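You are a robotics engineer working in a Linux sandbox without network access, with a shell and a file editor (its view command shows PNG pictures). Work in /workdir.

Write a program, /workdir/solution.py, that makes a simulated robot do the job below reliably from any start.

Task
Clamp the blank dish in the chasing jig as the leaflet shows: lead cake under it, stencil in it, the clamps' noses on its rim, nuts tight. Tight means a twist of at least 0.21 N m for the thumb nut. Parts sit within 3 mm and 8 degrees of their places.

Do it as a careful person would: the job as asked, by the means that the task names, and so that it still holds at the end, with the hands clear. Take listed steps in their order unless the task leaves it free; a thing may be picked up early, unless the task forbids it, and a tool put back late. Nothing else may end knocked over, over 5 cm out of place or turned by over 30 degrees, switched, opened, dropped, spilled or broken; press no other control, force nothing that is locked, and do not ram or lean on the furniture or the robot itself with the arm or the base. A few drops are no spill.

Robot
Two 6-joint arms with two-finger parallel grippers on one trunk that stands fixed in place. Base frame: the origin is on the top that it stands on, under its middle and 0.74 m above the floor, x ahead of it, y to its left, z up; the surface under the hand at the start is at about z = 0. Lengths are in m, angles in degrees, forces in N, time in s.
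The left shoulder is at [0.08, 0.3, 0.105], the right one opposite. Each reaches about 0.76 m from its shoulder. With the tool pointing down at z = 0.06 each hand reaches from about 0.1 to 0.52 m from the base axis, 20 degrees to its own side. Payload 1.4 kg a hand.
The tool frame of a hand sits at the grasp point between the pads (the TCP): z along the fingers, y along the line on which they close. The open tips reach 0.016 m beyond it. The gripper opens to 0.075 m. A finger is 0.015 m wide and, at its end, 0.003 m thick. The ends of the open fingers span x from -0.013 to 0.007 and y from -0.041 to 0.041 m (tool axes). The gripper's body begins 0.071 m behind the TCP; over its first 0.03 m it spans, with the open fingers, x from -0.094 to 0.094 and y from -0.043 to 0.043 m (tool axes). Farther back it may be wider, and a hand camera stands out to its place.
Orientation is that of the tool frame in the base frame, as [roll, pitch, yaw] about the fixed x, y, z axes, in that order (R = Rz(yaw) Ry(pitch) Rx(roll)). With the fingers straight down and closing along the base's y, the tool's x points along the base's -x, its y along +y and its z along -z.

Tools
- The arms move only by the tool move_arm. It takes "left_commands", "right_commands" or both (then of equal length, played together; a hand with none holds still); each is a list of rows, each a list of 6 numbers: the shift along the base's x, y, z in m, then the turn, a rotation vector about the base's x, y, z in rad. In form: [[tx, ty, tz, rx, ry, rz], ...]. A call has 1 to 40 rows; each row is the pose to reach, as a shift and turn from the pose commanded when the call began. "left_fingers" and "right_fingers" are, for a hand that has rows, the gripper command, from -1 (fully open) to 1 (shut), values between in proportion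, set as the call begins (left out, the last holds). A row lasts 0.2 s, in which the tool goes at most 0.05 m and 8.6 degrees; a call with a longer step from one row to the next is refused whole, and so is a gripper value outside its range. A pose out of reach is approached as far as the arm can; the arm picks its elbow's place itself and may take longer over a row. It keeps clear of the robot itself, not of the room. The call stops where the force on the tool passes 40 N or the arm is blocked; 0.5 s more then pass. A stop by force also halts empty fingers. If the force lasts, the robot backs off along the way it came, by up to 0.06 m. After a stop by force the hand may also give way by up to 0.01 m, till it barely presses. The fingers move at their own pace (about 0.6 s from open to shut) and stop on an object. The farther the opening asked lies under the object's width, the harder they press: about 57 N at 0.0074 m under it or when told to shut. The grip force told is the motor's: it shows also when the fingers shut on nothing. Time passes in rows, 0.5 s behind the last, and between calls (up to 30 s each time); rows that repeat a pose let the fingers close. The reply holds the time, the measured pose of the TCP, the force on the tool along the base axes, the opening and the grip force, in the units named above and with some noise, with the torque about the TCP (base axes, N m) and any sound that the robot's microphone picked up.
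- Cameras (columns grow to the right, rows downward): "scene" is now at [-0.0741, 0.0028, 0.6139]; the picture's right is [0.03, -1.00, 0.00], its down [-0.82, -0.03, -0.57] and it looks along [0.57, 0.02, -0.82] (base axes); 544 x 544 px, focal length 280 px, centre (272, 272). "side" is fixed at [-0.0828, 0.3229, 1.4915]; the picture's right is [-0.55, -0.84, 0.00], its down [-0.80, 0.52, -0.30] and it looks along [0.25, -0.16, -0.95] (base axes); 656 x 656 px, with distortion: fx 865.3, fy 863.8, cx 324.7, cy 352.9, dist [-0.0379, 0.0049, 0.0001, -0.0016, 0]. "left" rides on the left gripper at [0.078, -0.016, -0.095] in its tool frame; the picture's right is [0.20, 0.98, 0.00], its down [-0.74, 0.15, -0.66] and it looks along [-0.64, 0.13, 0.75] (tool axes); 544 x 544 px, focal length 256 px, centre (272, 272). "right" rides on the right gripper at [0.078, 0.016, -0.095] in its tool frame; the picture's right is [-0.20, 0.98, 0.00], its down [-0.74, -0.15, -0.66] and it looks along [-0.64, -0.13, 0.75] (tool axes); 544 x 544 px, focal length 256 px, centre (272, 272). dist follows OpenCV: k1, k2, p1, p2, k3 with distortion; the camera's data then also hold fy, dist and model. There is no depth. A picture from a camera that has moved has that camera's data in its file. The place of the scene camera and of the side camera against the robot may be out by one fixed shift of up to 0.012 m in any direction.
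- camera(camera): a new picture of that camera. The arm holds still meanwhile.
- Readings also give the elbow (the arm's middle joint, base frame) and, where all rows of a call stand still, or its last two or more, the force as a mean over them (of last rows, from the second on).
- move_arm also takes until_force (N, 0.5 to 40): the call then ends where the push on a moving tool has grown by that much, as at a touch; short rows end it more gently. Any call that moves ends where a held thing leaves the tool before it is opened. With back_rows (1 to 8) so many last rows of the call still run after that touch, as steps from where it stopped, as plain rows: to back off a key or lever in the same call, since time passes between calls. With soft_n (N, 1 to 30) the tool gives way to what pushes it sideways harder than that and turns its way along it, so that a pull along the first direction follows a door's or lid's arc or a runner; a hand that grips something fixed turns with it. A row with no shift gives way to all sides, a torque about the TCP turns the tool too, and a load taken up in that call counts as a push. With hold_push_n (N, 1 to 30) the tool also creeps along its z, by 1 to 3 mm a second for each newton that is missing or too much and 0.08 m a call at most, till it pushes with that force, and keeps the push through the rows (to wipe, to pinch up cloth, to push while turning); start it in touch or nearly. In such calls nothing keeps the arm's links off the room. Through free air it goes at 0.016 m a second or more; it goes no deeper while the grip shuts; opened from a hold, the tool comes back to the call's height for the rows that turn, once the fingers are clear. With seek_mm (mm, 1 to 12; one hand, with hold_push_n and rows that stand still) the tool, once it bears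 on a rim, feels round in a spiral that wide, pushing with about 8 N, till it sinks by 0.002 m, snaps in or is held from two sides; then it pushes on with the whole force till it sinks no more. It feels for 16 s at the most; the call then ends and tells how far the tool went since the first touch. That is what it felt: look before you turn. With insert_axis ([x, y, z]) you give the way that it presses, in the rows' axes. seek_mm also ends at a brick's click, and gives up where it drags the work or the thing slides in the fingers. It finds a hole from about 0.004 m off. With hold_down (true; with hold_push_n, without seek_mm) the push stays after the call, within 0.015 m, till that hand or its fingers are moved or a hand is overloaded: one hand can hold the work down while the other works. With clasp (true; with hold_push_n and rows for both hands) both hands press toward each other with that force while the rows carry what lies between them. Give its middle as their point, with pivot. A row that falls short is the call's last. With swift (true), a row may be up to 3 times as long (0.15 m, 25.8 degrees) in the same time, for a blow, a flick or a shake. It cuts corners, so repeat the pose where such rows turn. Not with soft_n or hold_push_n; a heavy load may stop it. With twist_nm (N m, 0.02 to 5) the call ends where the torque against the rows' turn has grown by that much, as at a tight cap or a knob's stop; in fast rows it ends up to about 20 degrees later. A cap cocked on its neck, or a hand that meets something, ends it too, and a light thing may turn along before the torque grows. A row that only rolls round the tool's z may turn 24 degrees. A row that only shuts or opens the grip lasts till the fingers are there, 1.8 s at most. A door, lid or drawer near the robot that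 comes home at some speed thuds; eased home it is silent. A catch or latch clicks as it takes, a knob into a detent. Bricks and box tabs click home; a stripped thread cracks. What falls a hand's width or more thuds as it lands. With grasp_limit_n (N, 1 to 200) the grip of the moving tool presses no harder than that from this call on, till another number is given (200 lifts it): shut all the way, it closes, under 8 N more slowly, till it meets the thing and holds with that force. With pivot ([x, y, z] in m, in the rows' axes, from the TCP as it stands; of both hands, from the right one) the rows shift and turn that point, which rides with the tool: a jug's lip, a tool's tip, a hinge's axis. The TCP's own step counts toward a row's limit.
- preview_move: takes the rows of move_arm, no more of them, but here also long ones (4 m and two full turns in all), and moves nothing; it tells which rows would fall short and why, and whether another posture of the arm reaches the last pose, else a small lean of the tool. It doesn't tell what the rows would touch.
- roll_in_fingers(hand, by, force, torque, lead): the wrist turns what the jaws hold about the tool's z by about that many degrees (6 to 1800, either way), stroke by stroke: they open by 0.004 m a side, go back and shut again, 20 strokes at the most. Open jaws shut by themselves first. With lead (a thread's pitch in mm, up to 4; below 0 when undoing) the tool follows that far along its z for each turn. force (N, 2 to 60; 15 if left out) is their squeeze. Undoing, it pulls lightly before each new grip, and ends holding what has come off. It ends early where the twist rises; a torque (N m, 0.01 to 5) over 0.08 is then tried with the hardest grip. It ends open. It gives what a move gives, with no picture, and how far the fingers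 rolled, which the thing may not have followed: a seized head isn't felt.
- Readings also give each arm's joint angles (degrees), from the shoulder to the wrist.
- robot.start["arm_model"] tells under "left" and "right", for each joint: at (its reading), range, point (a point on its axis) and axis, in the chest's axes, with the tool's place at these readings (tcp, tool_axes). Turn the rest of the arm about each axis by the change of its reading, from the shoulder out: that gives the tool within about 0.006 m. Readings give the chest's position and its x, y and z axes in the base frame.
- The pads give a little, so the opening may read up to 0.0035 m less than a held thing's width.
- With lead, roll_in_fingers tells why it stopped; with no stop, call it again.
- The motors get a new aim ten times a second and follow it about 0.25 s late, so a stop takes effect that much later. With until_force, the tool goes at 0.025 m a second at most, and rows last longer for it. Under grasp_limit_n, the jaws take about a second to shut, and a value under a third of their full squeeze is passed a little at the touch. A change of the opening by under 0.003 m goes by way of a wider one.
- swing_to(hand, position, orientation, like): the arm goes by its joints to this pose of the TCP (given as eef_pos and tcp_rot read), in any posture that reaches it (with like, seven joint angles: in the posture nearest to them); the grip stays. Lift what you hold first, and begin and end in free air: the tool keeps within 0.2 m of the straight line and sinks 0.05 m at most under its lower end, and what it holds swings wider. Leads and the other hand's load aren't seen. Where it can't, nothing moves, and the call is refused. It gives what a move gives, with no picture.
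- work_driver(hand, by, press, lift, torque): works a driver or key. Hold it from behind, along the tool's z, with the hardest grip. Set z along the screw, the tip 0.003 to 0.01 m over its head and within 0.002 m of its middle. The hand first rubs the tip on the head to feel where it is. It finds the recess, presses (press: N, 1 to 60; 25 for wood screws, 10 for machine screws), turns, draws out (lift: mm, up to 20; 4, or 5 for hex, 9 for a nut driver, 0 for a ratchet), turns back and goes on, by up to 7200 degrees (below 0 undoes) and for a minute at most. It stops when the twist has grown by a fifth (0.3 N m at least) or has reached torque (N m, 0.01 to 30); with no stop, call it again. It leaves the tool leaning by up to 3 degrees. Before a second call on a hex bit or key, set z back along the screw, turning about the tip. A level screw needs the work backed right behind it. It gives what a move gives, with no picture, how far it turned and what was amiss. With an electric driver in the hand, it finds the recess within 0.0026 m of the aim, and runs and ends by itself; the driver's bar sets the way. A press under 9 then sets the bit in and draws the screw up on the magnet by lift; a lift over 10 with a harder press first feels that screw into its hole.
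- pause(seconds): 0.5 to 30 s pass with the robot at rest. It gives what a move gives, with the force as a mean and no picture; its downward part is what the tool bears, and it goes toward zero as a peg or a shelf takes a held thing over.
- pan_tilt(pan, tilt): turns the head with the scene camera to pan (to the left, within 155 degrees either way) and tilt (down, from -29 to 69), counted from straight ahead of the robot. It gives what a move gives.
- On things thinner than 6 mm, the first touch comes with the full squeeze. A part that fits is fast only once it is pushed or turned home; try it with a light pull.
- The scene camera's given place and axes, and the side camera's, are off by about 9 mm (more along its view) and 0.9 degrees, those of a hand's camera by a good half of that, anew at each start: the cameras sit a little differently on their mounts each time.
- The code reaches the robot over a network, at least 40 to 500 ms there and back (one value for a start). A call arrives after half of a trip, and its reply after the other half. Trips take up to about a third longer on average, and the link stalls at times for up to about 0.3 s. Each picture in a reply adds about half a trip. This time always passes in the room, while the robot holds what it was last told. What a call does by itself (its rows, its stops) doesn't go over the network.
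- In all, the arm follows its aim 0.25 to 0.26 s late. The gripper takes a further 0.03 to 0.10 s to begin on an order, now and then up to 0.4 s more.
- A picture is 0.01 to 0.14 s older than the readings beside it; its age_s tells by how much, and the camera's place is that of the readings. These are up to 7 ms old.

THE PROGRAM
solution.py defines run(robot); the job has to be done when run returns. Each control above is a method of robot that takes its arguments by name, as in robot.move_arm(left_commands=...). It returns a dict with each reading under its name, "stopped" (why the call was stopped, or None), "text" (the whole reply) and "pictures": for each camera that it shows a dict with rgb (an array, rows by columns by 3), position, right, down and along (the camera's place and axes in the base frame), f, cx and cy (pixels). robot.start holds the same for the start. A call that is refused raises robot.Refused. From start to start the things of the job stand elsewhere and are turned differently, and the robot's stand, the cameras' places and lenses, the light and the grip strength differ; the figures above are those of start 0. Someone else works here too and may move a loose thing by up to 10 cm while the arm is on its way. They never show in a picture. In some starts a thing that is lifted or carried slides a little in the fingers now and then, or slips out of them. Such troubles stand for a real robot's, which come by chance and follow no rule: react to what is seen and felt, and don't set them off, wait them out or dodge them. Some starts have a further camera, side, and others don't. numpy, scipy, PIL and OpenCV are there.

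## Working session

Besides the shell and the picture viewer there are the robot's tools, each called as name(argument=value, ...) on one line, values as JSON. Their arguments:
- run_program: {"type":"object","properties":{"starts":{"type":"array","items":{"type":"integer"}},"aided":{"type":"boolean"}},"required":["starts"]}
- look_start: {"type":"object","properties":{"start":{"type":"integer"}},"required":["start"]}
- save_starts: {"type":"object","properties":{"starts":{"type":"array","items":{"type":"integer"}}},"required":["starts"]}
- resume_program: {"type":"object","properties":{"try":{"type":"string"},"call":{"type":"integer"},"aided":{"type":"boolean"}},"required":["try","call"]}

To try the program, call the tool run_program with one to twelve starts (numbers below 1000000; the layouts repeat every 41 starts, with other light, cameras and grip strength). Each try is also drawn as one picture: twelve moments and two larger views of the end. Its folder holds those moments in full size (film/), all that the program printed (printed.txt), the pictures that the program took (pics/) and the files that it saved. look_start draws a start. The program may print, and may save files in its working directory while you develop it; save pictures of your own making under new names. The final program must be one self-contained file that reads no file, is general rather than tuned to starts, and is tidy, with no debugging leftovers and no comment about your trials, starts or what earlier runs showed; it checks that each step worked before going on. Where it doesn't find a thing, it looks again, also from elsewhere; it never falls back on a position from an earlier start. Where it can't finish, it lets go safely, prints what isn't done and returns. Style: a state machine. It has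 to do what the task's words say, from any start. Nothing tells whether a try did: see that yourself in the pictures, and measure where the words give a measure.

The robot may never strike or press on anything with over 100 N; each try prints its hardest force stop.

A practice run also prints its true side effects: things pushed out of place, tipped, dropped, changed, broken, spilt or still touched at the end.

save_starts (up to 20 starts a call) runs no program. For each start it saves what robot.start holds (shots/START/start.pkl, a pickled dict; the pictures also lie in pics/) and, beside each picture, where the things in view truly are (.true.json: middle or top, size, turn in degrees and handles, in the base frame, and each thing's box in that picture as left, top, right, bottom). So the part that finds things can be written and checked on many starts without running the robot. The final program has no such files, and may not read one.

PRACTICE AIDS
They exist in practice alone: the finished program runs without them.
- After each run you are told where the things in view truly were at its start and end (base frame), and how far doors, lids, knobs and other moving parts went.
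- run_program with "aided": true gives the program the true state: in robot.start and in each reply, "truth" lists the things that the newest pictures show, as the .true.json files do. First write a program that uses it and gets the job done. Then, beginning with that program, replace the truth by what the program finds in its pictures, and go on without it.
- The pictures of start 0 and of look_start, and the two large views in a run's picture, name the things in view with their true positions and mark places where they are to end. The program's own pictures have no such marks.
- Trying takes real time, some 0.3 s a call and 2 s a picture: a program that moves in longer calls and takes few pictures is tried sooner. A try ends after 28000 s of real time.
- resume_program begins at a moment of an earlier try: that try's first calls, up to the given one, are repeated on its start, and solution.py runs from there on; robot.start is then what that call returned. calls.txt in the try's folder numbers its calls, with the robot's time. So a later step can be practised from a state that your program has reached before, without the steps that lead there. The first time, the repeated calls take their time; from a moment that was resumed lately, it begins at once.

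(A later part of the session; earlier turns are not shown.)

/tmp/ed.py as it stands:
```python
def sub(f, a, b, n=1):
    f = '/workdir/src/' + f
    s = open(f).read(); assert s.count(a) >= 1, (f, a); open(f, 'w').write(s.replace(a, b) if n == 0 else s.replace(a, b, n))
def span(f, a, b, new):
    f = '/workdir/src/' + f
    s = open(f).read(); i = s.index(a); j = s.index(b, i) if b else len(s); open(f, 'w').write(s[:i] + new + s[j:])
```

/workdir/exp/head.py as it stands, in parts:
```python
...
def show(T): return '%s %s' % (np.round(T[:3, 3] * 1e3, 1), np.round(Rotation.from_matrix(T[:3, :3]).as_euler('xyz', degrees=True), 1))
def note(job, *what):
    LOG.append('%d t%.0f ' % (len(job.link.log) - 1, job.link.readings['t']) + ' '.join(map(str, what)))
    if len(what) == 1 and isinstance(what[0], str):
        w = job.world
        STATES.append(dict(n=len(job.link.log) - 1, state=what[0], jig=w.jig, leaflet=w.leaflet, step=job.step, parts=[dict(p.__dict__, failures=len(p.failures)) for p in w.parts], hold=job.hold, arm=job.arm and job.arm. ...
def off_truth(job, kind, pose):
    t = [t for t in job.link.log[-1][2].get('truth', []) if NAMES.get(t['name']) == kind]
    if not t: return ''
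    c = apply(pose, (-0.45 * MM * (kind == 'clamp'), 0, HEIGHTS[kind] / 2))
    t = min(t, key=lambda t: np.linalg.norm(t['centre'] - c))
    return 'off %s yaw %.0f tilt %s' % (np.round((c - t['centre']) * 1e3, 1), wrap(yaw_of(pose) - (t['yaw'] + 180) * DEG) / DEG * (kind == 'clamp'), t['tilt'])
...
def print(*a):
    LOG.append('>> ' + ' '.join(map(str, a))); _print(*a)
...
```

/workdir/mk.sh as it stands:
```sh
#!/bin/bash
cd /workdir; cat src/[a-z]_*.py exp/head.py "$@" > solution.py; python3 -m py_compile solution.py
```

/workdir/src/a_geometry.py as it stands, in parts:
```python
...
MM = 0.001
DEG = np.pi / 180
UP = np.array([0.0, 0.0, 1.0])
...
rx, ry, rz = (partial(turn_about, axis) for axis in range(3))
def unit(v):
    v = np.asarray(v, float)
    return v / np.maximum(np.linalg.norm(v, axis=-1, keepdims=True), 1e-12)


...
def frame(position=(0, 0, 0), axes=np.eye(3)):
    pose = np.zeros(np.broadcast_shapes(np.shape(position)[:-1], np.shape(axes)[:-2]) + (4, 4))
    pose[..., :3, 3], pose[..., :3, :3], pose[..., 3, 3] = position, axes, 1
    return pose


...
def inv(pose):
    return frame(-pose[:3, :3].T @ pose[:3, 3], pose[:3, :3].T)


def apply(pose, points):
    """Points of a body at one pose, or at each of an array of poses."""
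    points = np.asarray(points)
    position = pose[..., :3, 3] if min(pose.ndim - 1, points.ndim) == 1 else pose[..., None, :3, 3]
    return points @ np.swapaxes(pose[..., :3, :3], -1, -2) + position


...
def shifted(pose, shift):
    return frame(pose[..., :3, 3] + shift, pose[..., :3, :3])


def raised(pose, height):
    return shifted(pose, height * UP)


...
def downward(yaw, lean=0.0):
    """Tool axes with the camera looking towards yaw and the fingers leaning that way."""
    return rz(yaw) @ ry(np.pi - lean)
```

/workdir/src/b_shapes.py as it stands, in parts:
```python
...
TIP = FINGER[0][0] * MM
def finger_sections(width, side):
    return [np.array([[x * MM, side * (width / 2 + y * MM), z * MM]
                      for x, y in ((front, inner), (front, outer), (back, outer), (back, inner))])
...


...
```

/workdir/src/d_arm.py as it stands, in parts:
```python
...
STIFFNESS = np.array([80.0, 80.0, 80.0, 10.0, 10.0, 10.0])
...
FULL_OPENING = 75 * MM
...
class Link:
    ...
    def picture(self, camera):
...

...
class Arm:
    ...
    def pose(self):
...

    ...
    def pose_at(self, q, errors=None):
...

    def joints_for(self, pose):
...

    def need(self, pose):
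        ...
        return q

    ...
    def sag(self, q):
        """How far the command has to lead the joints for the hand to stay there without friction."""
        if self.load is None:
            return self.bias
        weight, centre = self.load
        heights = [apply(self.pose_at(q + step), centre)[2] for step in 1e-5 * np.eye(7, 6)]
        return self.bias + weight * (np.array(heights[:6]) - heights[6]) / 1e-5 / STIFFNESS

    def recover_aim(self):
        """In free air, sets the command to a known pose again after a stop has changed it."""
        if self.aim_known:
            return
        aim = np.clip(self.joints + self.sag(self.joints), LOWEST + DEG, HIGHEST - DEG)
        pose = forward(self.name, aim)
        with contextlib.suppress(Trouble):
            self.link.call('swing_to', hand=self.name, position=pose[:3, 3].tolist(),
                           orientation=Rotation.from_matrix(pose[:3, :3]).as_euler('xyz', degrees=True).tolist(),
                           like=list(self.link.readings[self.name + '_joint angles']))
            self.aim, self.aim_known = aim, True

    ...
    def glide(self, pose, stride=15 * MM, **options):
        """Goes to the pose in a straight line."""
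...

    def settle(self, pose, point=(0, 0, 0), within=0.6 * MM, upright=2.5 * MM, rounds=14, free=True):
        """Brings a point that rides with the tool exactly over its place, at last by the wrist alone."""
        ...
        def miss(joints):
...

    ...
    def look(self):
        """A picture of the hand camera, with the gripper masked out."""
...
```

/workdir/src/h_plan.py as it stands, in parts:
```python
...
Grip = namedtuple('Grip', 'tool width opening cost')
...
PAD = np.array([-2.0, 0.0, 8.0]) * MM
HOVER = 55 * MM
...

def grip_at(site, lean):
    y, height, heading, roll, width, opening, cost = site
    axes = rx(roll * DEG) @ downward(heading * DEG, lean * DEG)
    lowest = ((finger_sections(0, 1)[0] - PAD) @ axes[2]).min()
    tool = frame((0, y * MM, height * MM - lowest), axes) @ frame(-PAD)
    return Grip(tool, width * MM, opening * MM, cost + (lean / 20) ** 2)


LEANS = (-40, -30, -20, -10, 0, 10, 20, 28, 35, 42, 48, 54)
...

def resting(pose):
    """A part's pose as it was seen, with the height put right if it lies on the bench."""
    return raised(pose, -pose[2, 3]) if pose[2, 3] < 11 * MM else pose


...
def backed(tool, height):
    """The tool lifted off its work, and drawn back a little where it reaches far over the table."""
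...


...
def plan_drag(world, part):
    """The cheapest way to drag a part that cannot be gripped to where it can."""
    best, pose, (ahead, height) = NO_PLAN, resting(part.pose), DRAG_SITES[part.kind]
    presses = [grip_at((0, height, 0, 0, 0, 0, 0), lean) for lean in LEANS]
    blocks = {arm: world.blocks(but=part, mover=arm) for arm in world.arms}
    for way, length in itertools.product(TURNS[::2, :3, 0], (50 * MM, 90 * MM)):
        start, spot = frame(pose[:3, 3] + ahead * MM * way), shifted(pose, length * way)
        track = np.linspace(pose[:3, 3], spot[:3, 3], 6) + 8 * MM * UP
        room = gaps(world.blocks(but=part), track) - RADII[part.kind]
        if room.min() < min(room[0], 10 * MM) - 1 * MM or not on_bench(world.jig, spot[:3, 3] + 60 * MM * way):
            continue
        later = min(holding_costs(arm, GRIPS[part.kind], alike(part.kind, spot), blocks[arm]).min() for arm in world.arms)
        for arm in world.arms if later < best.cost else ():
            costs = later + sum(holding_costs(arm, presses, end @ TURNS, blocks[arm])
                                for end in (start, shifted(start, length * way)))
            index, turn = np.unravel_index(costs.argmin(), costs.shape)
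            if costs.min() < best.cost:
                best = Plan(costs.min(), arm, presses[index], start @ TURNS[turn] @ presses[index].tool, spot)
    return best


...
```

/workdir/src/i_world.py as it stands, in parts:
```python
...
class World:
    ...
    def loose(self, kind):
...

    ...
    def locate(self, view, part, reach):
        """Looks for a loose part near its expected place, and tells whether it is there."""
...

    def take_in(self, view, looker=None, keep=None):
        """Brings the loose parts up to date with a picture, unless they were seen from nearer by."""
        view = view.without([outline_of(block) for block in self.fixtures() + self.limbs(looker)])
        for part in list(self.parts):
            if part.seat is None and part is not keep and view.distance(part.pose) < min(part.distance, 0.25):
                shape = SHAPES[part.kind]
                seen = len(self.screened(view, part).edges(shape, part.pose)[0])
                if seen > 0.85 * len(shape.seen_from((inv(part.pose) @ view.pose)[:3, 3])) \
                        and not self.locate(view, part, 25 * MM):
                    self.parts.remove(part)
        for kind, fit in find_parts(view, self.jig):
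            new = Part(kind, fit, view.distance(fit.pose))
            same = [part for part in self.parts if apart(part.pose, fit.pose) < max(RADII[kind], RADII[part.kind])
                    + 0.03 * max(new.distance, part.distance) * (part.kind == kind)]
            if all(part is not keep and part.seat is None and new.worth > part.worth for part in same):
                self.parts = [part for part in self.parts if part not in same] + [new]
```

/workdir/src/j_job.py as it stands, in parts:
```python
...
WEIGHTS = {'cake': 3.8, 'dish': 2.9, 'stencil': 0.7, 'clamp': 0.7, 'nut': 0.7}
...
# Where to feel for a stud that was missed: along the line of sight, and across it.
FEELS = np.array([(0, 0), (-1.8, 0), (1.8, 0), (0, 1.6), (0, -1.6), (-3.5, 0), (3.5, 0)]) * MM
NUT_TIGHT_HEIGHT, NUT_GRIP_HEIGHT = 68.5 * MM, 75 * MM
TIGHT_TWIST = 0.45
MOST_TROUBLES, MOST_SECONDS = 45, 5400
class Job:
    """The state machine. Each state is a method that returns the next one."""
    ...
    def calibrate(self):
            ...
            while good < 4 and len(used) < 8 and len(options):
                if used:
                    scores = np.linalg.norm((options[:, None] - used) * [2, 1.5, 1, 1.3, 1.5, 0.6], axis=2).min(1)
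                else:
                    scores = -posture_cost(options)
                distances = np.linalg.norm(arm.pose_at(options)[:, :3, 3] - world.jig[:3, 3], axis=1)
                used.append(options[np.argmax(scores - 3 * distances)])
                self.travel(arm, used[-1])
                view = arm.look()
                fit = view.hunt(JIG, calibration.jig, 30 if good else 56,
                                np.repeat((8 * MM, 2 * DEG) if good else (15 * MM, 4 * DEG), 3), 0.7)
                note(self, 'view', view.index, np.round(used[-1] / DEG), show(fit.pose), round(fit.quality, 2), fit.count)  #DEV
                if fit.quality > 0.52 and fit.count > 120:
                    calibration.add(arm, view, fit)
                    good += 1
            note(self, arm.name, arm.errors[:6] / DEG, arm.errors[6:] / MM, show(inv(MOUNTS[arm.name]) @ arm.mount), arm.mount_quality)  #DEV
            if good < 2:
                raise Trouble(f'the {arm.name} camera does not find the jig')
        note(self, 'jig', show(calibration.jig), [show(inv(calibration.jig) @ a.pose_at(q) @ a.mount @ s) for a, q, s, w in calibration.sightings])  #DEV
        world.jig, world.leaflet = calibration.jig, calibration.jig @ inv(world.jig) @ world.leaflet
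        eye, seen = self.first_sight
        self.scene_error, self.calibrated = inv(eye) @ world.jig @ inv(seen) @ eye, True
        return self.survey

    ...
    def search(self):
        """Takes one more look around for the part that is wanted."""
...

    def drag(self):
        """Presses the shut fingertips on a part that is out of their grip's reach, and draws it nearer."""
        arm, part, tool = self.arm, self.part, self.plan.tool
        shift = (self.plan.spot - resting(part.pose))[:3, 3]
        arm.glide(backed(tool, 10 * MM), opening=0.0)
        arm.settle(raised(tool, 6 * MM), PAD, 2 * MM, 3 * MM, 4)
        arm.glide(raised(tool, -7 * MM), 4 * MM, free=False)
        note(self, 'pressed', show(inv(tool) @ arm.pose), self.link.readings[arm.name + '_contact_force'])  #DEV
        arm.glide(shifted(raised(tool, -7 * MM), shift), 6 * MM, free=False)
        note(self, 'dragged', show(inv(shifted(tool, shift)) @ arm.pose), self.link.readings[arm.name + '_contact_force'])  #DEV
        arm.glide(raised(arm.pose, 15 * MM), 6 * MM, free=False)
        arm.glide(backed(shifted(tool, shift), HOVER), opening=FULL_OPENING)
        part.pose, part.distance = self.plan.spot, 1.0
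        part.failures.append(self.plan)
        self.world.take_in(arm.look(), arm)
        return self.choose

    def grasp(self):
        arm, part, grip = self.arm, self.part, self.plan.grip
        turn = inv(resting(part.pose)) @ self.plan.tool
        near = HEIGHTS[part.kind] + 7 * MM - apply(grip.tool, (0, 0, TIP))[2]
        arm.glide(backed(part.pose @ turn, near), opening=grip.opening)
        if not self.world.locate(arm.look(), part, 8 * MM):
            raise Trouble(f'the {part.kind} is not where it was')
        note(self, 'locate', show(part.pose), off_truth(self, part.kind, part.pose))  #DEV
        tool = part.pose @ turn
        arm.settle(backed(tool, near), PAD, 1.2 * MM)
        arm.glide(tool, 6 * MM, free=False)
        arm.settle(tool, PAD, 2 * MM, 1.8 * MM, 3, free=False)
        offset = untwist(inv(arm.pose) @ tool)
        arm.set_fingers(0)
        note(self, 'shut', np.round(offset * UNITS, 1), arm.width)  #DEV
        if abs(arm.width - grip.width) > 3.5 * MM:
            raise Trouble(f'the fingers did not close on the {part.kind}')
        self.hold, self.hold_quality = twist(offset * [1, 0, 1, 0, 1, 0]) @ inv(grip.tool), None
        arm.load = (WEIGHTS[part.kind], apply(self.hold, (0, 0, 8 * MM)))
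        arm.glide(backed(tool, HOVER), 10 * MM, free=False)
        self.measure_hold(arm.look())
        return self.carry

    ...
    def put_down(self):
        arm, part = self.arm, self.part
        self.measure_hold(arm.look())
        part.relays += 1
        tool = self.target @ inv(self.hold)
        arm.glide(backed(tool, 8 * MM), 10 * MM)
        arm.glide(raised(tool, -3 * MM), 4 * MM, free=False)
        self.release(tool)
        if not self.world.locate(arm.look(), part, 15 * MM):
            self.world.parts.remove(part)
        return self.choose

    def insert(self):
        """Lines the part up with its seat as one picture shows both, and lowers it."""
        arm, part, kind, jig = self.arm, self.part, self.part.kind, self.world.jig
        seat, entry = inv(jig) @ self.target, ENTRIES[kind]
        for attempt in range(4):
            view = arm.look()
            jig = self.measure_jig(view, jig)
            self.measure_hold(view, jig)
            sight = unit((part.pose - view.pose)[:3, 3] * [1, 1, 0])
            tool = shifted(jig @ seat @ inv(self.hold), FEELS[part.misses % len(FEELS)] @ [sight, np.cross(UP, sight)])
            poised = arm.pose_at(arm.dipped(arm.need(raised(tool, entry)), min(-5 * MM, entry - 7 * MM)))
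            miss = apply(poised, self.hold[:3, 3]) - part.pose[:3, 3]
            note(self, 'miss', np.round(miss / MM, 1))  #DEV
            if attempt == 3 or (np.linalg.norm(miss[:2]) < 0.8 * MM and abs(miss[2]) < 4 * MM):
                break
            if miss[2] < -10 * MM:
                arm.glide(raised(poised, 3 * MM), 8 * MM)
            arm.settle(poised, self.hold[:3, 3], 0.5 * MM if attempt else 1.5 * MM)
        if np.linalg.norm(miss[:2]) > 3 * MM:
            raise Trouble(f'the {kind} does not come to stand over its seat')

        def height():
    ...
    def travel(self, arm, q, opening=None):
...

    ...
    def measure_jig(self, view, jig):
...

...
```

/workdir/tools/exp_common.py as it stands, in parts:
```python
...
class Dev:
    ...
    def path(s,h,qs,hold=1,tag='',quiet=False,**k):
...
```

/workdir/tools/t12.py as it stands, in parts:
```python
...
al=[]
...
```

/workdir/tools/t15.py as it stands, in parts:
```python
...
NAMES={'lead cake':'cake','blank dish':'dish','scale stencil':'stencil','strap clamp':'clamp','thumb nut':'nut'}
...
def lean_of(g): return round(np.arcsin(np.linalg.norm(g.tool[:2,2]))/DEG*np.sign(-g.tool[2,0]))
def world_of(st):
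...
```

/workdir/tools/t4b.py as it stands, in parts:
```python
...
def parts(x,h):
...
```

```bash
cd /workdir && sed -n 189,313p runs/020_start3/notes.txt | grep -v -E " insert$| jig " | cut -c1-170
```

```text
236 t581 plan nut right [ 515.1 -440.    19. ] [180.  28. 165.] 6.3 0.0263 False
238 t587 locate 238 [ 518.1 -443.5   -0.9] [0. 0. 0.] off [ 1.1 -0.5 -1.4] yaw 0 tilt 0
238 t587 grasp
240 t591 locate [ 519.1 -442.6   -1.1] [0. 0. 0.] off [ 2.1  0.4 -1.6] yaw 0 tilt 0
245 t601 shut [-1.  -0.5 -0.8  0.3  0.2 -0.2] 0.0269
247 t604 hold 247 [-0.7 -0.1 -0.4] [ 0.1 -0.2 -0. ] 1.0 56 off [1.7 0.8 0.3] yaw 0 tilt 0
247 t604 carry
249 t612 hold 249 [ 0. -0. -0.] [ 0.   0.1 -0. ] 0.98 56 off [-1.2 -1.7 -0.7] yaw 0 tilt 0
249 t612 miss [  0.1  -4.  -44. ]
251 t616 hold 251 [ 0.1 -0.  -0.1] [ 0.  -0.2 -0. ] 1.0 56 off [ 0.5 -1.9  0.3] yaw 0 tilt 0
251 t616 miss [ 2.2 -0.   3.2]
255 t621 hold 255 [-0.5  0.  -0.1] [ 0.  0. -0.] 1.0 56 off [-0.6 -1.6  0.7] yaw 0 tilt 1
255 t621 miss [-1.9  0.6 -0.5]
261 t629 hold 261 [-0.1  0.   0.1] [ 0.  0. -0.] 1.0 56 off [-1.3 -0.9  0. ] yaw 0 tilt 1
261 t629 miss [-1.6  0.4  2. ]
262 t633 dipped [ 1.  -1.3  8.1] [-0.5  0.  -0.1]
263 t636 lower [ 1.1 -0.4  9. ] [-0.  -1.6 -0.2]
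263 t636 MISSED 0
265 t638 hold 265 [-0.   0.   0.1] [ 0. -0. -0.] 1.0 56 off [-0.5 -0.4 -0.9] yaw 0 tilt 1
265 t638 miss [-2.2 -1.7 -2.6]
270 t646 hold 270 [-0. -0.  0.] [ 0.  -0.1 -0. ] 1.0 56 off [-1.4 -1.2  0.5] yaw 0 tilt 1
270 t646 miss [-1.3 -1.5 -0.2]
274 t651 hold 274 [-0.  -0.   0.1] [ 0.  0. -0.] 0.98 56 off [-0.3 -1.8 -0.4] yaw 0 tilt 0
274 t651 miss [ 0.1 -0.2  0.4]
275 t655 dipped [-2.1  0.7  7.9] [-0.1  0.4  0.2]
276 t658 lower [-1.6  1.2  9. ] [ 0.3 -1.2  0.2]
276 t658 MISSED 1
278 t660 hold 278 [-0. -0.  0.] [ 0. -0. -0.] 1.0 56 off [-0.5 -1.5 -0.1] yaw 0 tilt 1
278 t660 miss [ 3.8  1.3 -0.6]
281 t664 hold 281 [-0.   0.   0.1] [ 0.   0.1 -0. ] 1.0 56 off [ 1.6 -2.8  1.1] yaw 0 tilt 1
281 t664 miss [ 1.  -2.1 -0.4]
286 t672 hold 286 [-0. -0.  0.] [ 0.  -0.1 -0. ] 1.0 56 off [ 1.  -3.1 -0.8] yaw 0 tilt 1
286 t672 miss [-0.4  0.1  0.5]
287 t675 dipped [1.5 0.2 8.3] [-0.6  0.1 -0. ]
288 t678 lower [1.8 0.3 9.1] [-0.1 -1.1 -0.2]
288 t678 MISSED 2
290 t680 hold 290 [-0.1 -0.   0.1] [ 0.  0. -0.] 1.0 56 off [ 1.3 -3.3 -1. ] yaw 0 tilt 1
290 t680 miss [-2.  -0.1 -2.9]
295 t688 hold 295 [ 0.1  0.  -0. ] [ 0. -0. -0.] 1.0 56 off [ 0.3 -2.3  0.4] yaw 0 tilt 0
295 t688 miss [-0.4  2.   4.3]
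301 t696 hold 301 [-0.  0. -0.] [ 0. -0. -0.] 1.0 56 off [-0.4 -1.6 -0.2] yaw 0 tilt 0
301 t696 miss [-1.4  1.1  0.4]
306 t703 hold 306 [-0.  0.  0.] [ 0.   0.1 -0. ] 1.0 56 off [ 0.  -1.8  0.2] yaw 0 tilt 0
306 t703 miss [-1.1  0.  -0.1]
307 t707 dipped [0.4 3.1 8.1] [0.1 0.5 0.6]
308 t710 lower [2.7 2.4 9. ] [ 0.6 -1.4  0.1]
308 t710 MISSED 3
310 t712 hold 310 [-0.  0.  0.] [ 0.  0. -0.] 1.0 56 off [ 0.6 -1.8 -1. ] yaw 0 tilt 1
310 t712 miss [ 1.  -2.4 -3.5]
312 t715 hold 312 [ 0.  0. -0.] [ 0.  -0.1 -0. ] 1.0 56 off [ 0.7 -1.8  0.2] yaw 0 tilt 1
312 t715 miss [ 0.2 -1.4  0.2]
315 t718 hold 315 [ 0. -0. -0.] [ 0.  -0.1 -0. ] 1.0 56 off [ 0.9 -3.1  0. ] yaw 0 tilt 1
315 t718 miss [ 0.6 -1.1  0.3]
322 t728 hold 322 [-0.  0.  0.] [ 0.  0. -0.] 1.0 56 off [ 1.  -2.2 -0.1] yaw 0 tilt 1
322 t728 miss [-0.6  0.4 -1.5]
323 t732 dipped [-0.5 -1.6  7.7] [-0.5  0.2 -0.2]
324 t735 lower [ 2.4 -0.8  8.6] [ 0.  -1.4 -0.1]
324 t735 MISSED 4
326 t737 hold 326 [-0.  -0.   0.1] [-0.  0.  0.] 0.96 56 off [ 0.9 -2.5 -0.2] yaw 0 tilt 1
326 t737 miss [-4.7 -0.2 -5.2]
332 t746 hold 332 [ 0.1 -0.  -0.1] [ 0.  -0.1 -0. ] 1.0 56 off [ 0.9 -3.1  0.2] yaw 0 tilt 1
332 t746 miss [-1.  -1.1  2.8]
338 t756 hold 338 [-0. -0.  0.] [ 0. -0. -0.] 1.0 56 off [ 1.5 -2.3 -0.8] yaw 0 tilt 1
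338 t756 miss [-0.8  0.6 -1.4]
342 t762 hold 342 [-0. -0.  0.] [ 0. -0. -0.] 1.0 56 off [ 0.3 -2.5 -0.1] yaw 0 tilt 1
342 t762 miss [-1.7  0.2 -0.7]
343 t766 dipped [-2.3 -0.6  7.8] [0.2 0.4 0.2]
344 t769 lower [-0.2  0.8  6.9] [ 0.3 -1.3  0. ]
344 t769 MISSED 5
346 t771 hold 346 [-0.  0.  0.] [ 0.  0. -0.] 0.98 56 off [-0.  -1.3 -0.2] yaw 0 tilt 1
346 t771 miss [ 5.1  4.2 -5. ]
348 t774 hold 348 [-0. -0. -0.] [ 0. -0. -0.] 1.0 56 off [ 0.9 -2.7 -0.6] yaw 0 tilt 0
348 t774 miss [ 0.6 -0.4  1. ]
349 t778 dipped [2.8 0.9 8.4] [-0.   0.2 -0.1]
350 t781 lower [4.6 0.1 9.4] [-0.  -0.8  0.2]
350 t781 MISSED 6
>> insert: the nut does not go onto the stud
351 t783 recover
352 t786 carry
354 t787 hold 354 [0. 0. 0.] [-0.   0.2  0. ] 0.95 56 off [-0.6 -1.5  0.7] yaw 0 tilt 1
354 t787 miss [ -2.5  -0.5 -38. ]
357 t792 hold 357 [-0.2  0.  -0. ] [ 0.  -0.2 -0. ] 1.0 54 off [ 0.1 -1.7  1. ] yaw 0 tilt 1
357 t792 miss [-0.4  0.4 -0.1]
358 t797 dipped [ 0.  -1.3  2.6] [-0.1  0.6  0.1]
359 t800 lower [-0.3  0.7 -0.7] [0.  0.2 0.3]
359 t800 home [-0.3  0.7 -0.7] [0.  0.2 0.3]
363 t808 inspect
364 t808 seated [ 0.1  0.3 -0.3] [0.2 0.3 0. ] 0.86 76 true [87.2  0.3 83. ] tilt 0
364 t808 choose
364 t808 approach
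```

```bash
cd /workdir && sed -n 196,313p runs/020_start3/notes.txt | grep -E " jig |miss|MISS" | cut -c1-170; grep -n -E "plan nut|MISSED" runs/020_start*/notes.txt | cut -c1-140
```

```text
249 t612 jig 249 [-2.2 -1.2 -0.2] [-0.1  0.1 -0.2] 0.8 95
249 t612 miss [  0.1  -4.  -44. ]
251 t616 jig 251 [-0.3 -1.1  1. ] [ 0.1  0.  -0.3] 0.7 91
251 t616 miss [ 2.2 -0.   3.2]
255 t621 jig 255 [-1.4 -0.6  0.6] [-0.1 -0.  -0.2] 0.79 82
255 t621 miss [-1.9  0.6 -0.5]
261 t629 jig 261 [-2.  -0.   0.6] [ 0.   0.1 -0.1] 0.79 76
261 t629 miss [-1.6  0.4  2. ]
263 t636 MISSED 0
265 t638 jig 265 [-2.1  0.2  0.1] [-0.   0.1 -0.1] 0.84 81
265 t638 miss [-2.2 -1.7 -2.6]
270 t646 jig 270 [-1.9 -0.4  0.8] [-0.   0.  -0.1] 0.78 80
270 t646 miss [-1.3 -1.5 -0.2]
274 t651 jig 274 [-1.4 -0.7  0.4] [-0.1  0.  -0.2] 0.8 82
274 t651 miss [ 0.1 -0.2  0.4]
276 t658 MISSED 1
278 t660 jig 278 [-1.4 -0.5 -0.1] [-0.   0.1 -0.1] 0.82 73
278 t660 miss [ 3.8  1.3 -0.6]
281 t664 jig 281 [-0.1 -1.6  1.3] [ 0.1  0.1 -0.4] 0.79 90
281 t664 miss [ 1.  -2.1 -0.4]
286 t672 jig 286 [ 0.1 -2.   0.1] [-0.1 -0.1 -0.4] 0.75 79
286 t672 miss [-0.4  0.1  0.5]
288 t678 MISSED 2
290 t680 jig 290 [-0.2 -2.2 -0.1] [-0.   0.2 -0.3] 0.78 80
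290 t680 miss [-2.  -0.1 -2.9]
295 t688 jig 295 [-0.4 -1.1  1.2] [-0.   0.1 -0.2] 0.74 80
295 t688 miss [-0.4  2.   4.3]
301 t696 jig 301 [-1.  -0.4  0.7] [ 0.   0.  -0.2] 0.84 86
301 t696 miss [-1.4  1.1  0.4]
306 t703 jig 306 [-1.5 -0.6  0.7] [ 0.   0.1 -0.2] 0.81 92
306 t703 miss [-1.1  0.  -0.1]
308 t710 MISSED 3
310 t712 jig 310 [-1.  -1.2 -0. ] [-0.1  0.  -0.3] 0.79 83
310 t712 miss [ 1.  -2.4 -3.5]
312 t715 jig 312 [-0.6 -1.   0.9] [-0.   0.  -0.3] 0.81 82
312 t715 miss [ 0.2 -1.4  0.2]
315 t718 jig 315 [ 0.1 -1.9  0.6] [-0.1 -0.  -0.5] 0.79 80
315 t718 miss [ 0.6 -1.1  0.3]
322 t728 jig 322 [ 0.1 -1.5  0.6] [-0.1 -0.1 -0.5] 0.77 83
322 t728 miss [-0.6  0.4 -1.5]
324 t735 MISSED 4
326 t737 jig 326 [-0.5 -1.5  0.2] [-0.   0.1 -0.4] 0.79 89
326 t737 miss [-4.7 -0.2 -5.2]
332 t746 jig 332 [ 0.  -1.9  0.5] [-0.   0.1 -0.3] 0.69 84
332 t746 miss [-1.  -1.1  2.8]
338 t756 jig 338 [-0.1 -1.5  0.3] [-0.1  0.1 -0.4] 0.8 76
338 t756 miss [-0.8  0.6 -1.4]
342 t762 jig 342 [-1.3 -1.   0.7] [-0.   0.1 -0.4] 0.8 81
342 t762 miss [-1.7  0.2 -0.7]
344 t769 MISSED 5
346 t771 jig 346 [-1.1 -0.9  0.3] [-0.   0.1 -0.2] 0.8 87
346 t771 miss [ 5.1  4.2 -5. ]
348 t774 jig 348 [ 0.2 -1.8  0. ] [-0.1  0.1 -0.4] 0.82 78
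348 t774 miss [ 0.6 -0.4  1. ]
350 t781 MISSED 6
354 t787 jig 354 [-2.1 -0.6  1. ] [ 0.  -0.  -0.1] 0.81 86
354 t787 miss [ -2.5  -0.5 -38. ]
357 t792 jig 357 [-1.2 -0.5  1.4] [ 0.1  0.  -0.2] 0.76 101
357 t792 miss [-0.4  0.4 -0.1]
364 t808 jig 364 [-1.4 -2.1 -0.6] [-0.   0.2 -0.2] 0.88 76
runs/020_start1/notes.txt:205:263 t767 plan nut left [402.2  13.4  18.7] [-180.   10.  120.] 2.0 0.0263 False
runs/020_start1/notes.txt:227:300 t826 MISSED 0
runs/020_start1/notes.txt:240:309 t841 plan nut left [134.7 -21.8  18.7] [-180.   10.  105.] 1.4 0.0263 False
runs/020_start1/notes.txt:265:333 t884 plan nut left [ 219.  -129.    18.7] [180.  10. 105.] 1.5 0.0263 False
runs/020_start11/notes.txt:196:264 t632 plan nut right [ 345.9 -413.3   18.7] [180.  10. 180.] 1.2 0.0263 False
runs/020_start11/notes.txt:221:295 t690 plan nut right [ 126.3 -223.    18.7] [180. -10. 180.] 13.1 0.0263 False
runs/020_start11/notes.txt:226:299 t701 plan nut right [ 150.5 -398.3   17.8] [-180.    0. -150.] 3.8 0.0263 False
runs/020_start11/notes.txt:251:325 t749 plan nut right [ 127.8 -223.    19.1] [180. -20. 180.] 16.5 0.0263 False
runs/020_start12/notes.txt:197:229 t507 plan nut left [335.3 150.3  18.7] [180.  10. 180.] 1.4 0.0263 False
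runs/020_start12/notes.txt:222:254 t552 plan nut left [312.1 -65.   18.7] [180.  10. 120.] 1.4 0.0263 False
runs/020_start12/notes.txt:250:285 t610 plan nut left [147.8 115.   17.8] [180.   0. 120.] 1.1 0.0263 False
runs/020_start15/notes.txt:264:325 t936 plan nut left [167.8 -30.1  19. ] [180.  20. 120.] 3.2 0.0263 False
runs/020_start15/notes.txt:292:354 t995 plan nut left [141.1 247.9  19. ] [-180.  -30. -165.] 18.2 0.0263 False
runs/020_start15/notes.txt:314:377 t1042 plan nut left [337.2   9.1  17.8] [-180.    0. -165.] 1.3 0.0263 False
runs/020_start19/notes.txt:178:236 t561 plan nut right [167.6 -72.2  18.7] [-180.   10. -105.] 1.3 0.0263 False
runs/020_start19/notes.txt:203:269 t622 plan nut right [ 452.1 -383.8   17.8] [180.   0. 165.] 1.1 0.0263 False
runs/020_start19/notes.txt:257:325 t757 plan nut right [ 135.8 -367.3   18.4] [ 180.  -40. -180.] 31.1 0.0263 False
runs/020_start19/notes.txt:264:331 t774 plan nut right [ 136.3 -367.    18.4] [180. -40. 180.] 32.6 0.0263 False
runs/020_start2/notes.txt:226:268 t587 plan nut right [  97.  -621.2   18.7] [-180.   10.  120.] 1.4 0.0263 False
runs/020_start2/notes.txt:230:270 t592 plan nut right [  58.3 -479.4   18.7] [180.  10. 135.] 1.4 0.0263 False
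runs/020_start2/notes.txt:255:298 t642 plan nut right [ 433.  -695.5   19.1] [180. -20.  15.] 5.5 0.0263 False
runs/020_start2/notes.txt:277:324 t694 MISSED 0
runs/020_start2/notes.txt:290:336 t711 MISSED 1
runs/020_start2/notes.txt:312:351 t732 plan nut right [  58.6 -597.9   17.8] [180.   0.  75.] 1.3 0.0263 False
runs/020_start28/notes.txt:207:272 t654 plan nut left [457.3 125.1  18.7] [180.  10. 165.] 1.6 0.0263 False
runs/020_start28/notes.txt:235:302 t714 plan nut left [ 409.3 -122.1   19. ] [180.  28. 120.] 6.4 0.0263 False
runs/020_start28/notes.txt:260:330 t776 plan nut left [289.8  34.6  18.7] [-180.   10.  120.] 1.5 0.0263 False
runs/020_start3/notes.txt:189:236 t581 plan nut right [ 515.1 -440.    19. ] [180.  28. 165.] 6.3 0.0263 False
runs/020_start3/notes.txt:211:263 t636 MISSED 0
runs/020_start3/notes.txt:224:276 t658 MISSED 1
runs/020_start3/notes.txt:237:288 t678 MISSED 2
runs/020_start3/notes.txt:253:308 t710 MISSED 3
runs/020_start3/notes.txt:269:324 t735 MISSED 4
runs/020_start3/notes.txt:285:344 t769 MISSED 5
runs/020_start3/notes.txt:295:350 t781 MISSED 6
runs/020_start3/notes.txt:314:364 t808 plan nut right [ 473.8 -355.3   19. ] [180.  20. 165.] 3.4 0.0263 False
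runs/020_start3/notes.txt:333:388 t859 MISSED 0
runs/020_start3/notes.txt:352:402 t882 plan nut right [ 375.4 -331.5   18.7] [-180.   10. -180.] 1.4 0.0263 False
runs/020_start6/notes.txt:169:205 t460 plan nut left [ 184.5 -110.2   18.7] [180.  10. 120.] 1.7 0.0263 False
runs/020_start6/notes.txt:181:224 t496 plan nut left [273.5 -38.5  18.7] [180.  10. 135.] 1.4 0.0263 False
runs/020_start6/notes.txt:193:243 t531 plan nut left [410.1  -8.7  18.7] [180.  10. 135.] 1.8 0.0263 False
runs/020_start6/notes.txt:205:265 t572 plan nut left [193.9 -89.6  19. ] [180.   20.  105.1] 3.1 0.0263 False
runs/020_start6/notes.txt:230:290 t615 plan nut left [288.6 -46.7  17.8] [180.    0.  164.7] 1.8 0.0263 False
runs/020_start6/notes.txt:258:323 t671 plan nut left [527.2 168.6  18.7] [180. -10. -75.] 3.1 0.0263 False
runs/020_start6/notes.txt:262:325 t674 plan nut left [369.9 -20.3  17.8] [180.   0.  45.] 2.8 0.0263 False
runs/020_start7/notes.txt:215:274 t635 plan nut left [134.3  61.3  18.7] [180.  10. 135.] 1.4 0.0263 False
runs/020_start7/notes.txt:240:304 t690 plan nut left [177.7 205.3  17.8] [-180.    0.  180.] 1.4 0.0263 False
runs/020_start7/notes.txt:265:331 t739 plan nut left [166.5 277.7  18.7] [-180.  -10. -135.] 10.2 0.0263 False
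runs/020_start7/notes.txt:272:337 t751 plan nut left [166.3 276.2  19.1] [180. -20.  90.] 16.3 0.0263 False
runs/020_start7/notes.txt:277:341 t761 plan nut left [164.8 275.6  17.8] [-180.    0. -135.] 17.5 0.0263 False
runs/020_start7/notes.txt:282:346 t773 plan nut left [166.3 276.2  19.1] [180. -20.  90.] 18.2 0.0263 False
runs/020_start7/notes.txt:287:351 t784 plan nut left [165.8 276.6  18.7] [-180.  -10. -135.] 19.4 0.0263 False
runs/020_start7/notes.txt:289:354 t790 plan nut left [163.5 275.9  18.7] [-180.   10. -150.] 19.4 0.0263 False
runs/020_start7/notes.txt:291:356 t795 plan nut left [165.4 277.7  18.7] [ 180.  -10. -135.] 19.6 0.0263 False
runs/020_start7/notes.txt:293:358 t800 plan nut left [163.2 276.   18.7] [ 180.   10. -150.] 19.8 0.0263 False
runs/020_start7/notes.txt:300:364 t814 plan nut left [165.6 277.6  18.7] [-180.  -10. -135.] 20.0 0.0263 False
runs/020_start8/notes.txt:177:213 t537 plan nut right [ 410.6 -444.2   18.7] [180.  10. 165.] 1.8 0.0263 False
runs/020_start8/notes.txt:189:230 t572 plan nut right [ 386.8 -255.6   18.7] [ 180.   10. -165.] 1.7 0.0263 False
runs/020_start8/notes.txt:201:247 t606 plan nut right [ 466.  -194.5   18.7] [-180.   10. -165.] 1.7 0.0263 False
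runs/020_start8/notes.txt:213:265 t642 plan nut right [ 406.9 -433.6   18.7] [180.  -10.  120.1] 2.6 0.0263 False
runs/020_start8/notes.txt:241:307 t720 plan nut right [ 368.4 -260.3   17.8] [-180.     0.  -134.9] 2.1 0.0263 False
runs/020_start8/notes.txt:251:316 t744 plan nut right [ 475.2 -192.2   17.8] [-180.    0. -120.] 2.0 0.0263 False
runs/020_start8/notes.txt:281:356 t839 plan nut right [ 369.7 -254.5   17.8] [-180.    0.  165.] 1.2 0.0263 False
runs/020_start8/notes.txt:303:387 t899 MISSED 0
runs/020_start8/notes.txt:316:397 t916 MISSED 1
runs/020_start8/notes.txt:329:408 t933 MISSED 2
runs/020_start8/notes.txt:342:417 t947 MISSED 3
runs/020_start8/notes.txt:355:430 t968 MISSED 4
runs/020_start8/notes.txt:368:441 t986 MISSED 5
runs/020_start8/notes.txt:378:447 t998 MISSED 6
```

```bash
cd /workdir && cat > tools/m1.py <<'EOF'
import re,glob,sys,numpy as np
np.set_printoptions(precision=2,suppress=True,linewidth=200)
pairs=[];ends=[]
for f in sorted(glob.glob(sys.argv[1]+'/notes.txt')):
    seq=[];kind=None;nm=0
    for l in open(f):
        m=re.search(r'plan (\w+)',l)
        if m: kind=m[1];nm=0
        if l.rstrip().endswith(' insert'): seq=[]
        m=re.search(r' miss \[(.*)\]',l)
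        if m:
            seq.append(np.array(m[1].split(),float))
            if len(seq)>1 and abs(seq[-2][2])<8: pairs.append((seq[-2],seq[-1]))
        m=re.search(r' dipped \[(.*?)\]',l)
        if m: d=np.array(m[1].split(),float)
        if kind in('nut','clamp') and ('MISSED' in l or ' home ' in l):
            ends.append((f.split('/')[1],kind,nm,'MISSED' in l,len(seq),np.hypot(*seq[-1][:2]),np.hypot(*d[:2]))); nm+='MISSED' in l
a=np.array([p[0][:2] for p in pairs]);b=np.array([p[1][:2] for p in pairs])
n=np.linalg.norm(a,axis=1);u=a/n[:,None]
for lo,hi in((0,1.2),(1.2,1.8),(1.8,2.6),(2.6,9)):
    s=(n>=lo)&(n<hi); al=(b*u).sum(1)[s]; print(lo,hi,s.sum(),'along mean %.2f sd %.2f'%(al.mean(),al.std()),'next norm %.2f'%np.linalg.norm(b[s],axis=1).mean())
for e in ends:
    if e[1]=='nut' and e[2]%7==0: print(e[0],e[3],e[4],'%.1f %.1f'%e[5:])
EOF
python3 tools/m1.py 'runs/020_start*'
```

```text
0 1.2 38 along mean 0.15 sd 0.73 next norm 0.70
1.2 1.8 49 along mean 0.20 sd 0.62 next norm 0.75
1.8 2.6 29 along mean 0.23 sd 0.78 next norm 0.95
2.6 9 17 along mean 0.43 sd 1.21 next norm 1.41
020_start1 True 4 1.2 0.9
020_start1 False 3 0.4 0.1
020_start1 False 3 0.5 0.3
020_start11 False 3 0.4 0.2
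020_start11 False 3 0.7 1.1
020_start11 False 3 0.2 1.6
020_start12 False 3 0.6 0.6
020_start12 False 4 0.7 0.9
020_start12 False 4 1.0 0.8
020_start15 False 4 0.6 0.9
020_start15 False 2 0.6 0.8
020_start15 False 3 0.6 0.5
020_start19 False 3 0.1 0.4
020_start19 False 3 0.5 0.2
020_start19 False 4 0.7 0.3
020_start2 False 3 0.4 0.9
020_start2 True 4 0.9 1.6
020_start2 False 3 0.4 1.2
020_start28 False 4 0.8 1.0
020_start28 False 3 0.8 1.6
020_start28 False 2 0.7 1.0
020_start3 True 4 1.6 1.6
020_start3 False 2 0.6 1.3
020_start3 True 3 0.3 0.7
020_start3 False 2 0.5 0.5
020_start6 False 3 0.5 0.6
020_start6 False 4 0.7 0.9
020_start6 False 4 0.9 1.6
020_start7 False 3 0.6 1.4
020_start7 False 3 0.4 0.7
020_start7 False 3 0.1 0.8
020_start8 False 4 0.2 0.6
020_start8 False 2 0.4 0.9
020_start8 True 4 1.4 1.8
020_start8 False 3 0.4 0.3
```

```bash
cd /workdir && cat > /tmp/e1.py <<'EOF'
import sys; sys.path.insert(0,'tools')
from ed import *
sub('src/j_job.py', "FEELS = np.array([(0, 0), (-1.8, 0), (1.8, 0), (0, 1.6), (0, -1.6), (-3.5, 0), (3.5, 0)]) * MM",
 "FEELS = np.array([(0, 0), (0, 0), (0, 0), (-1.3, 0), (1.3, 0), (0, 1.3), (0, -1.3)]) * MM")
sub('src/j_job.py', "        for attempt in range(4):\n            view = arm.look()\n            jig = self.measure_jig(view, jig)", "        for attempt in range(6):\n            view = arm.look()\n            jig = self.measure_jig(view, jig)")
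sub('src/j_job.py', "if attempt == 3 or (np.linalg.norm(miss[:2]) < 0.8 * MM and abs(miss[2]) < 4 * MM):",
 "within = (0.8 if kind == 'nut' or attempt < 3 else 1.3) * MM\n            if attempt == 5 or (np.linalg.norm(miss[:2]) < within and abs(miss[2]) < 4 * MM):")
sub('src/j_job.py', "arm.load = (WEIGHTS[part.kind], apply(self.hold, (0, 0, 8 * MM)))", "arm.load = (-WEIGHTS[part.kind] * UP, apply(self.hold, (0, 0, 8 * MM)))")
span('src/d_arm.py', "        weight, centre = self.load", "    def recover_aim", """        force, point = self.load
        places = apply(self.pose_at(q + 1e-5 * np.eye(7, 6)), point)
        return self.bias - (places[:6] - places[6]) @ force / 1e-5 / STIFFNESS

""")
span('src/j_job.py', "    def drag(self):", "    def grasp(self):", '''    def drag(self):
        """Presses the shut fingertips on a part that is out of their grip's reach, and draws it nearer."""
        arm, part, tool = self.arm, self.part, self.plan.tool
        shift = (self.plan.spot - resting(part.pose))[:3, 3]
        arm.glide(backed(tool, 10 * MM), opening=0.0)
        arm.settle(raised(tool, 6 * MM), PAD, 2 * MM, 3 * MM, 4)
        arm.glide(tool, 4 * MM, free=False)
        try:
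            for pull, way in ((0, 0 * shift), (0.5, shift)):
                arm.load = (DRAG_FORCE * (UP - pull * unit(shift)), TIP * UP)
                arm.glide(shifted(raised(tool, -4 * MM), way), 6 * MM, free=False)
                note(self, 'pressed', np.round((arm.pose - shifted(tool, way))[:3, 3] / MM, 1), show(inv(tool) @ arm.pose), self.link.readings[arm.name + '_contact_force'])  #DEV
        finally:
            arm.load = None
        arm.glide(raised(arm.pose, 15 * MM), 6 * MM, free=False)
        arm.glide(backed(shifted(tool, shift), HOVER), opening=FULL_OPENING)
        part.pose = shifted(part.pose, shift / 2)
        part.failures.append(self.plan)
        self.world.relocate(arm.look(), arm, part, np.linalg.norm(shift) / 2 + 15 * MM)
        return self.choose

''')
sub('src/j_job.py', "TIGHT_TWIST = 0.45", "TIGHT_TWIST, DRAG_FORCE = 0.45, 7.0")
sub('src/j_job.py', """            view = arm.look()
            if not world.locate(view, part, 35 * MM):
                note(self, 'not located', view.index)  #DEV
                world.parts.remove(part)
                world.take_in(view, arm)
                return self.choose
            note(self, 'locate', view.index, show(part.pose), off_truth(self, part.kind, part.pose))  #DEV
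            world.take_in(view, arm, part)
""", """            if not world.relocate(arm.look(), arm, part, 35 * MM):
                note(self, 'not located')  #DEV
                return self.choose
            note(self, 'locate', show(part.pose), off_truth(self, part.kind, part.pose))  #DEV
""")
sub('src/j_job.py', """        if not self.world.locate(arm.look(), part, 15 * MM):
            self.world.parts.remove(part)
        return self.choose
""", """        self.world.relocate(arm.look(), arm, part, 15 * MM)
        return self.choose
""")
sub('src/i_world.py', "    def take_in(self, view, looker=None, keep=None):", '''    def relocate(self, view, looker, part, reach):
        """Takes in a close look at a part, which is forgotten if it is not there."""
        there = self.locate(view, part, reach)
        if not there:
            self.parts.remove(part)
        self.take_in(view, looker, part)
        return there

    def take_in(self, view, looker=None, keep=None):''')
span('src/h_plan.py', "def grip_at(site, lean):", "LEANS =", '''def grip_at(site, lean, spin=0):
    y, height, heading, roll, width, opening, cost = site
    axes = rx(roll * DEG) @ downward(heading * DEG, lean * DEG) @ rz(spin * DEG)
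    lowest = min(((finger_sections(0, side)[0] - PAD) @ axes[2]).min() for side in (1, -1))
    tool = frame((0, y * MM, height * MM - lowest), axes) @ frame(-PAD)
    return Grip(tool, width * MM, opening * MM, cost + (lean / 20) ** 2)


''')
sub('src/h_plan.py', "    presses = [grip_at((0, height, 0, 0, 0, 0, 0), lean) for lean in LEANS]", "    presses = [grip_at((0, height, 0, 0, 0, 0, 0), lean, spin) for lean, spin in PRESS_ANGLES]")
sub('src/h_plan.py', "\n\ndef resting(pose):", "PRESS_ANGLES = [(lean, 0) for lean in (-30, -15, 0, 15, 30)] + [(lean, spin) for lean in (30, 42, 54) for spin in (-80, 80)]\n\n\ndef resting(pose):")
EOF
python3 /tmp/e1.py; cat > exp/xdrag.py <<'EOF'


def true_place(job, kind):
    job.link.picture(job.arm.name)
    t = [t for t in job.link.log[-1][2].get('truth', []) if NAMES.get(t['name']) == kind]
    return [np.round(np.array(x['centre']) * 1e3, 1) for x in t]

def x_choose(self):
    global PRESS_ANGLES, DRAG_FORCE
    part = self.part = self.world.loose('stencil')[0]
    far = part.pose[0, 3] > 0.68 or getattr(self, 'far', False)
    self.far = far
    self.n = getattr(self, 'n', -1) + 1
    if self.arm: print('true', true_place(self, 'stencil'), 'believed', show(part.pose))
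    if far:
        if self.n >= 2: return self.finish
        self.plan = plan_drag(self.world, part)
    else:
        variants = [([(0, 0)], 7), ([(30, 0)], 7), ([(42, 80), (42, -80)], 7), ([(30, 0)], 3), ([(42, 80), (42, -80)], 14)]
        if self.n >= len(variants): return self.finish
        PRESS_ANGLES, DRAG_FORCE = variants[self.n]
        self.plan = plan_drag(self.world, part)
        if self.plan.arm is None: print('no plan', variants[self.n]); return self.choose
    print('variant', PRESS_ANGLES[:2], DRAG_FORCE, show(self.plan.tool), 'spot', show(self.plan.spot))
    arm = self.arm = self.plan.arm
    self.travel(arm, arm.need(backed(self.plan.tool, HOVER)), FULL_OPENING)
    self.world.relocate(arm.look(), arm, part, 35 * MM)
    self.plan = plan_drag(self.world, part)
    arm = self.arm = self.plan.arm
    self.travel(arm, arm.need(backed(self.plan.tool, HOVER)), FULL_OPENING)
    print('before', true_place(self, 'stencil'), show(self.plan.tool), 'spot', show(self.plan.spot))
    return self.drag
x_choose.__name__ = 'choose'
Job.choose = x_choose
EOF
./mk.sh exp/xdrag.py && grep -n "def slab\|def sub\|def span" tools/ed.py; cat tools/t15.py; python3 - <<'EOF'
import pickle
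L=pickle.load(open('/workdir/v/layouts.pkl','rb'))
print(type(L), list(L.keys())[:5] if hasattr(L,'keys') else L[0])
EOF
```

```text
1:def sub(f, a, b, n=1):
4:def span(f, a, b, new):
import sys; sys.path.insert(0,'tools')
from an import *
import time
NAMES={'lead cake':'cake','blank dish':'dish','scale stencil':'stencil','strap clamp':'clamp','thumb nut':'nut'}
L=pickle.load(open('v/layouts.pkl','rb'))
class FA(Arm):
    def __init__(s,name): s.name=name; s.errors=np.zeros(11); s.home=np.array([0.5,25,78,76,0,0])*DEG; s.mount=MOUNTS[name]; s.barred=[]; s.q=np.r_[120*DEG*SIDES[name],AT_EASE]
    joints=property(lambda s:s.q)
def lean_of(g): return round(np.arcsin(np.linalg.norm(g.tool[:2,2]))/DEG*np.sign(-g.tool[2,0]))
def world_of(st):
    arms=[FA(n) for n in SIDES]; w=World(arms); w.jig=L[st]['J']; t=L[st]['leaf']; w.leaflet=flat(*t['centre'][:2],(t['yaw']+90)*DEG) if t['centre'][0] else w.jig@flat(0.3,0)
    w.parts=[Part(NAMES[t['name']],NO_FIT._replace(pose=flat(*t['centre'][:2],(t['yaw']+180)*DEG)),0.3) for t in L[st]['things'] if t['name'] in NAMES]
    return w
if __name__=='__main__':
  for st in map(int,sys.argv[1:]):
    w=world_of(st); out=[]; t0=time.time()
    for i,seat in enumerate(SEATS):
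        goal=w.jig@seat.pose; c=w.loose(seat.kind)
        if not c: out.append('?'); w.parts.append(Part(seat.kind,NO_FIT._replace(pose=goal),0)); w.parts[-1].seat=i; continue
        plan,part=min(((plan_move(w,p,goal),p) for p in c),key=lambda x:x[0].cost)
        if plan.cost>35:
            d=plan_drag(w,part); out.append('(DRAG %.0f vs %.0f)'%(d.cost,plan.cost))
        if plan.arm is None: out.append('NONE-%s%s'%(seat.kind,np.round(part.pose[:2,3],2)))
        else:
            o='%s:%s%d/%.0f'%(seat.kind[:2],plan.arm.name[0],lean_of(plan.grip),plan.cost)
            if plan.spot is not None:
                part.pose=plan.spot; part.relays+=1; p2=plan_move(w,part,goal); o+='>%s%d%s'%(p2.arm.name[0],lean_of(p2.grip),'' if p2.spot is None else '!!')
            out.append(o)
        part.pose=goal; part.seat=i
        if seat.kind=='nut':
            try: s=plan_stroke(w,part,goal[:3,3]-UP*MM); out.append('[%s%d %d]'%(s.arm.name[0],lean_of(s.grip),7.5*len(s.turns)-7.5))
            except Trouble: out.append('NOSTROKE')
    print(st,*out,'%.0fs'%(time.time()-t0),flush=True)
<class 'dict'> [0, 1, 2, 3, 4]Traceback (most recent call last):
  File "/tmp/e1.py", line 3, in <module>
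    sub('src/j_job.py', "FEELS = np.array([(0, 0), (-1.8, 0), (1.8, 0), (0, 1.6), (0, -1.6), (-3.5, 0), (3.5, 0)]) * MM",
    ~~~^^^^^^^^^^^^^^^^^^^^^^^^^^^^^^^^^^^^^^^^^^^^^^^^^^^^^^^^^^^^^^^^^^^^^^^^^^^^^^^^^^^^^^^^^^^^^^^^^^^^^^^^^^^^^^^^^^
     "FEELS = np.array([(0, 0), (0, 0), (0, 0), (-1.3, 0), (1.3, 0), (0, 1.3), (0, -1.3)]) * MM")
     ^^^^^^^^^^^^^^^^^^^^^^^^^^^^^^^^^^^^^^^^^^^^^^^^^^^^^^^^^^^^^^^^^^^^^^^^^^^^^^^^^^^^^^^^^^^^
  File "/workdir/tools/ed.py", line 3, in sub
    s = open(f).read(); assert s.count(a) >= 1, (f, a); open(f, 'w').write(s.replace(a, b) if n == 0 else s.replace(a, b, n))
        ~~~~^^^
FileNotFoundError: [Errno 2] No such file or directory: '/workdir/src/src/j_job.py'
```

```bash
cd /workdir && cat tools/ed.py; sed -i "s#'src/#'#g" /tmp/e1.py && python3 /tmp/e1.py && ./mk.sh exp/xdrag.py && export OMP_NUM_THREADS=1 OPENBLAS_NUM_THREADS=1 && cat > /tmp/t.py <<'EOF'
import sys; sys.path.insert(0,'tools')
from t15 import *
for st in (0,4,9,12,15,20):
    w=world_of(st); p=w.loose('stencil')[0]; t0=time.time(); d=plan_drag(w,p)
    print(st, p.pose[:2,3], d.cost, d.arm and (d.arm.name, lean_of(d.grip), d.tool[:3,3], d.spot[:2,3], d.arm.joints_for(d.tool)/DEG), round(time.time()-t0,1))
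EOF
python3 /tmp/t.py
```

```text
def sub(f, a, b, n=1):
    f = '/workdir/src/' + f
    s = open(f).read(); assert s.count(a) >= 1, (f, a); open(f, 'w').write(s.replace(a, b) if n == 0 else s.replace(a, b, n))
def span(f, a, b, new):
    f = '/workdir/src/' + f
    s = open(f).read(); i = s.index(a); j = s.index(b, i) if b else len(s); open(f, 'w').write(s[:i] + new + s[j:])
0 [0.44 0.43] 0.2480990665244785 ('left', 0, array([0.39, 0.43, 0.02]), array([0.35, 0.43]), array([21.86, 31.66, 88.91, 59.43, -0.  , -8.14])) 4.6
4 [0.49 0.59] 1.65672909284163 ('left', 15, array([0.44, 0.56, 0.02]), array([0.41, 0.54]), array([34.43, 41.88, 70.98, 51.9 ,  1.16,  4.28])) 1.9
9 [0.51 0.37] 0.4708851476869448 ('left', 0, array([0.47, 0.37, 0.02]), array([0.42, 0.37]), array([10.34, 44.76, 66.98, 68.17, -0.  , -4.66])) 2.5
12 [0.18 0.73] 0.3760986118442178 ('left', 0, array([0.16, 0.69, 0.02]), array([0.14, 0.65]), array([75.57, 41.87, 72.01, 66.05,  0.  ,  0.57])) 3.7
15 [0.77 0.32] 14.28309338173033 ('left', 42, array([0.72, 0.32, 0.02]), array([0.68, 0.32]), array([  6.47,  61.97,  48.2 ,  27.29,   4.36, -75.18])) 0.8
20 [0.75 0.47] 14.359422908111902 ('left', 42, array([0.7 , 0.47, 0.02]), array([0.66, 0.47]), array([ 18.98,  63.45,  45.36,  28.53,   2.68, -77.04])) 0.8
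```

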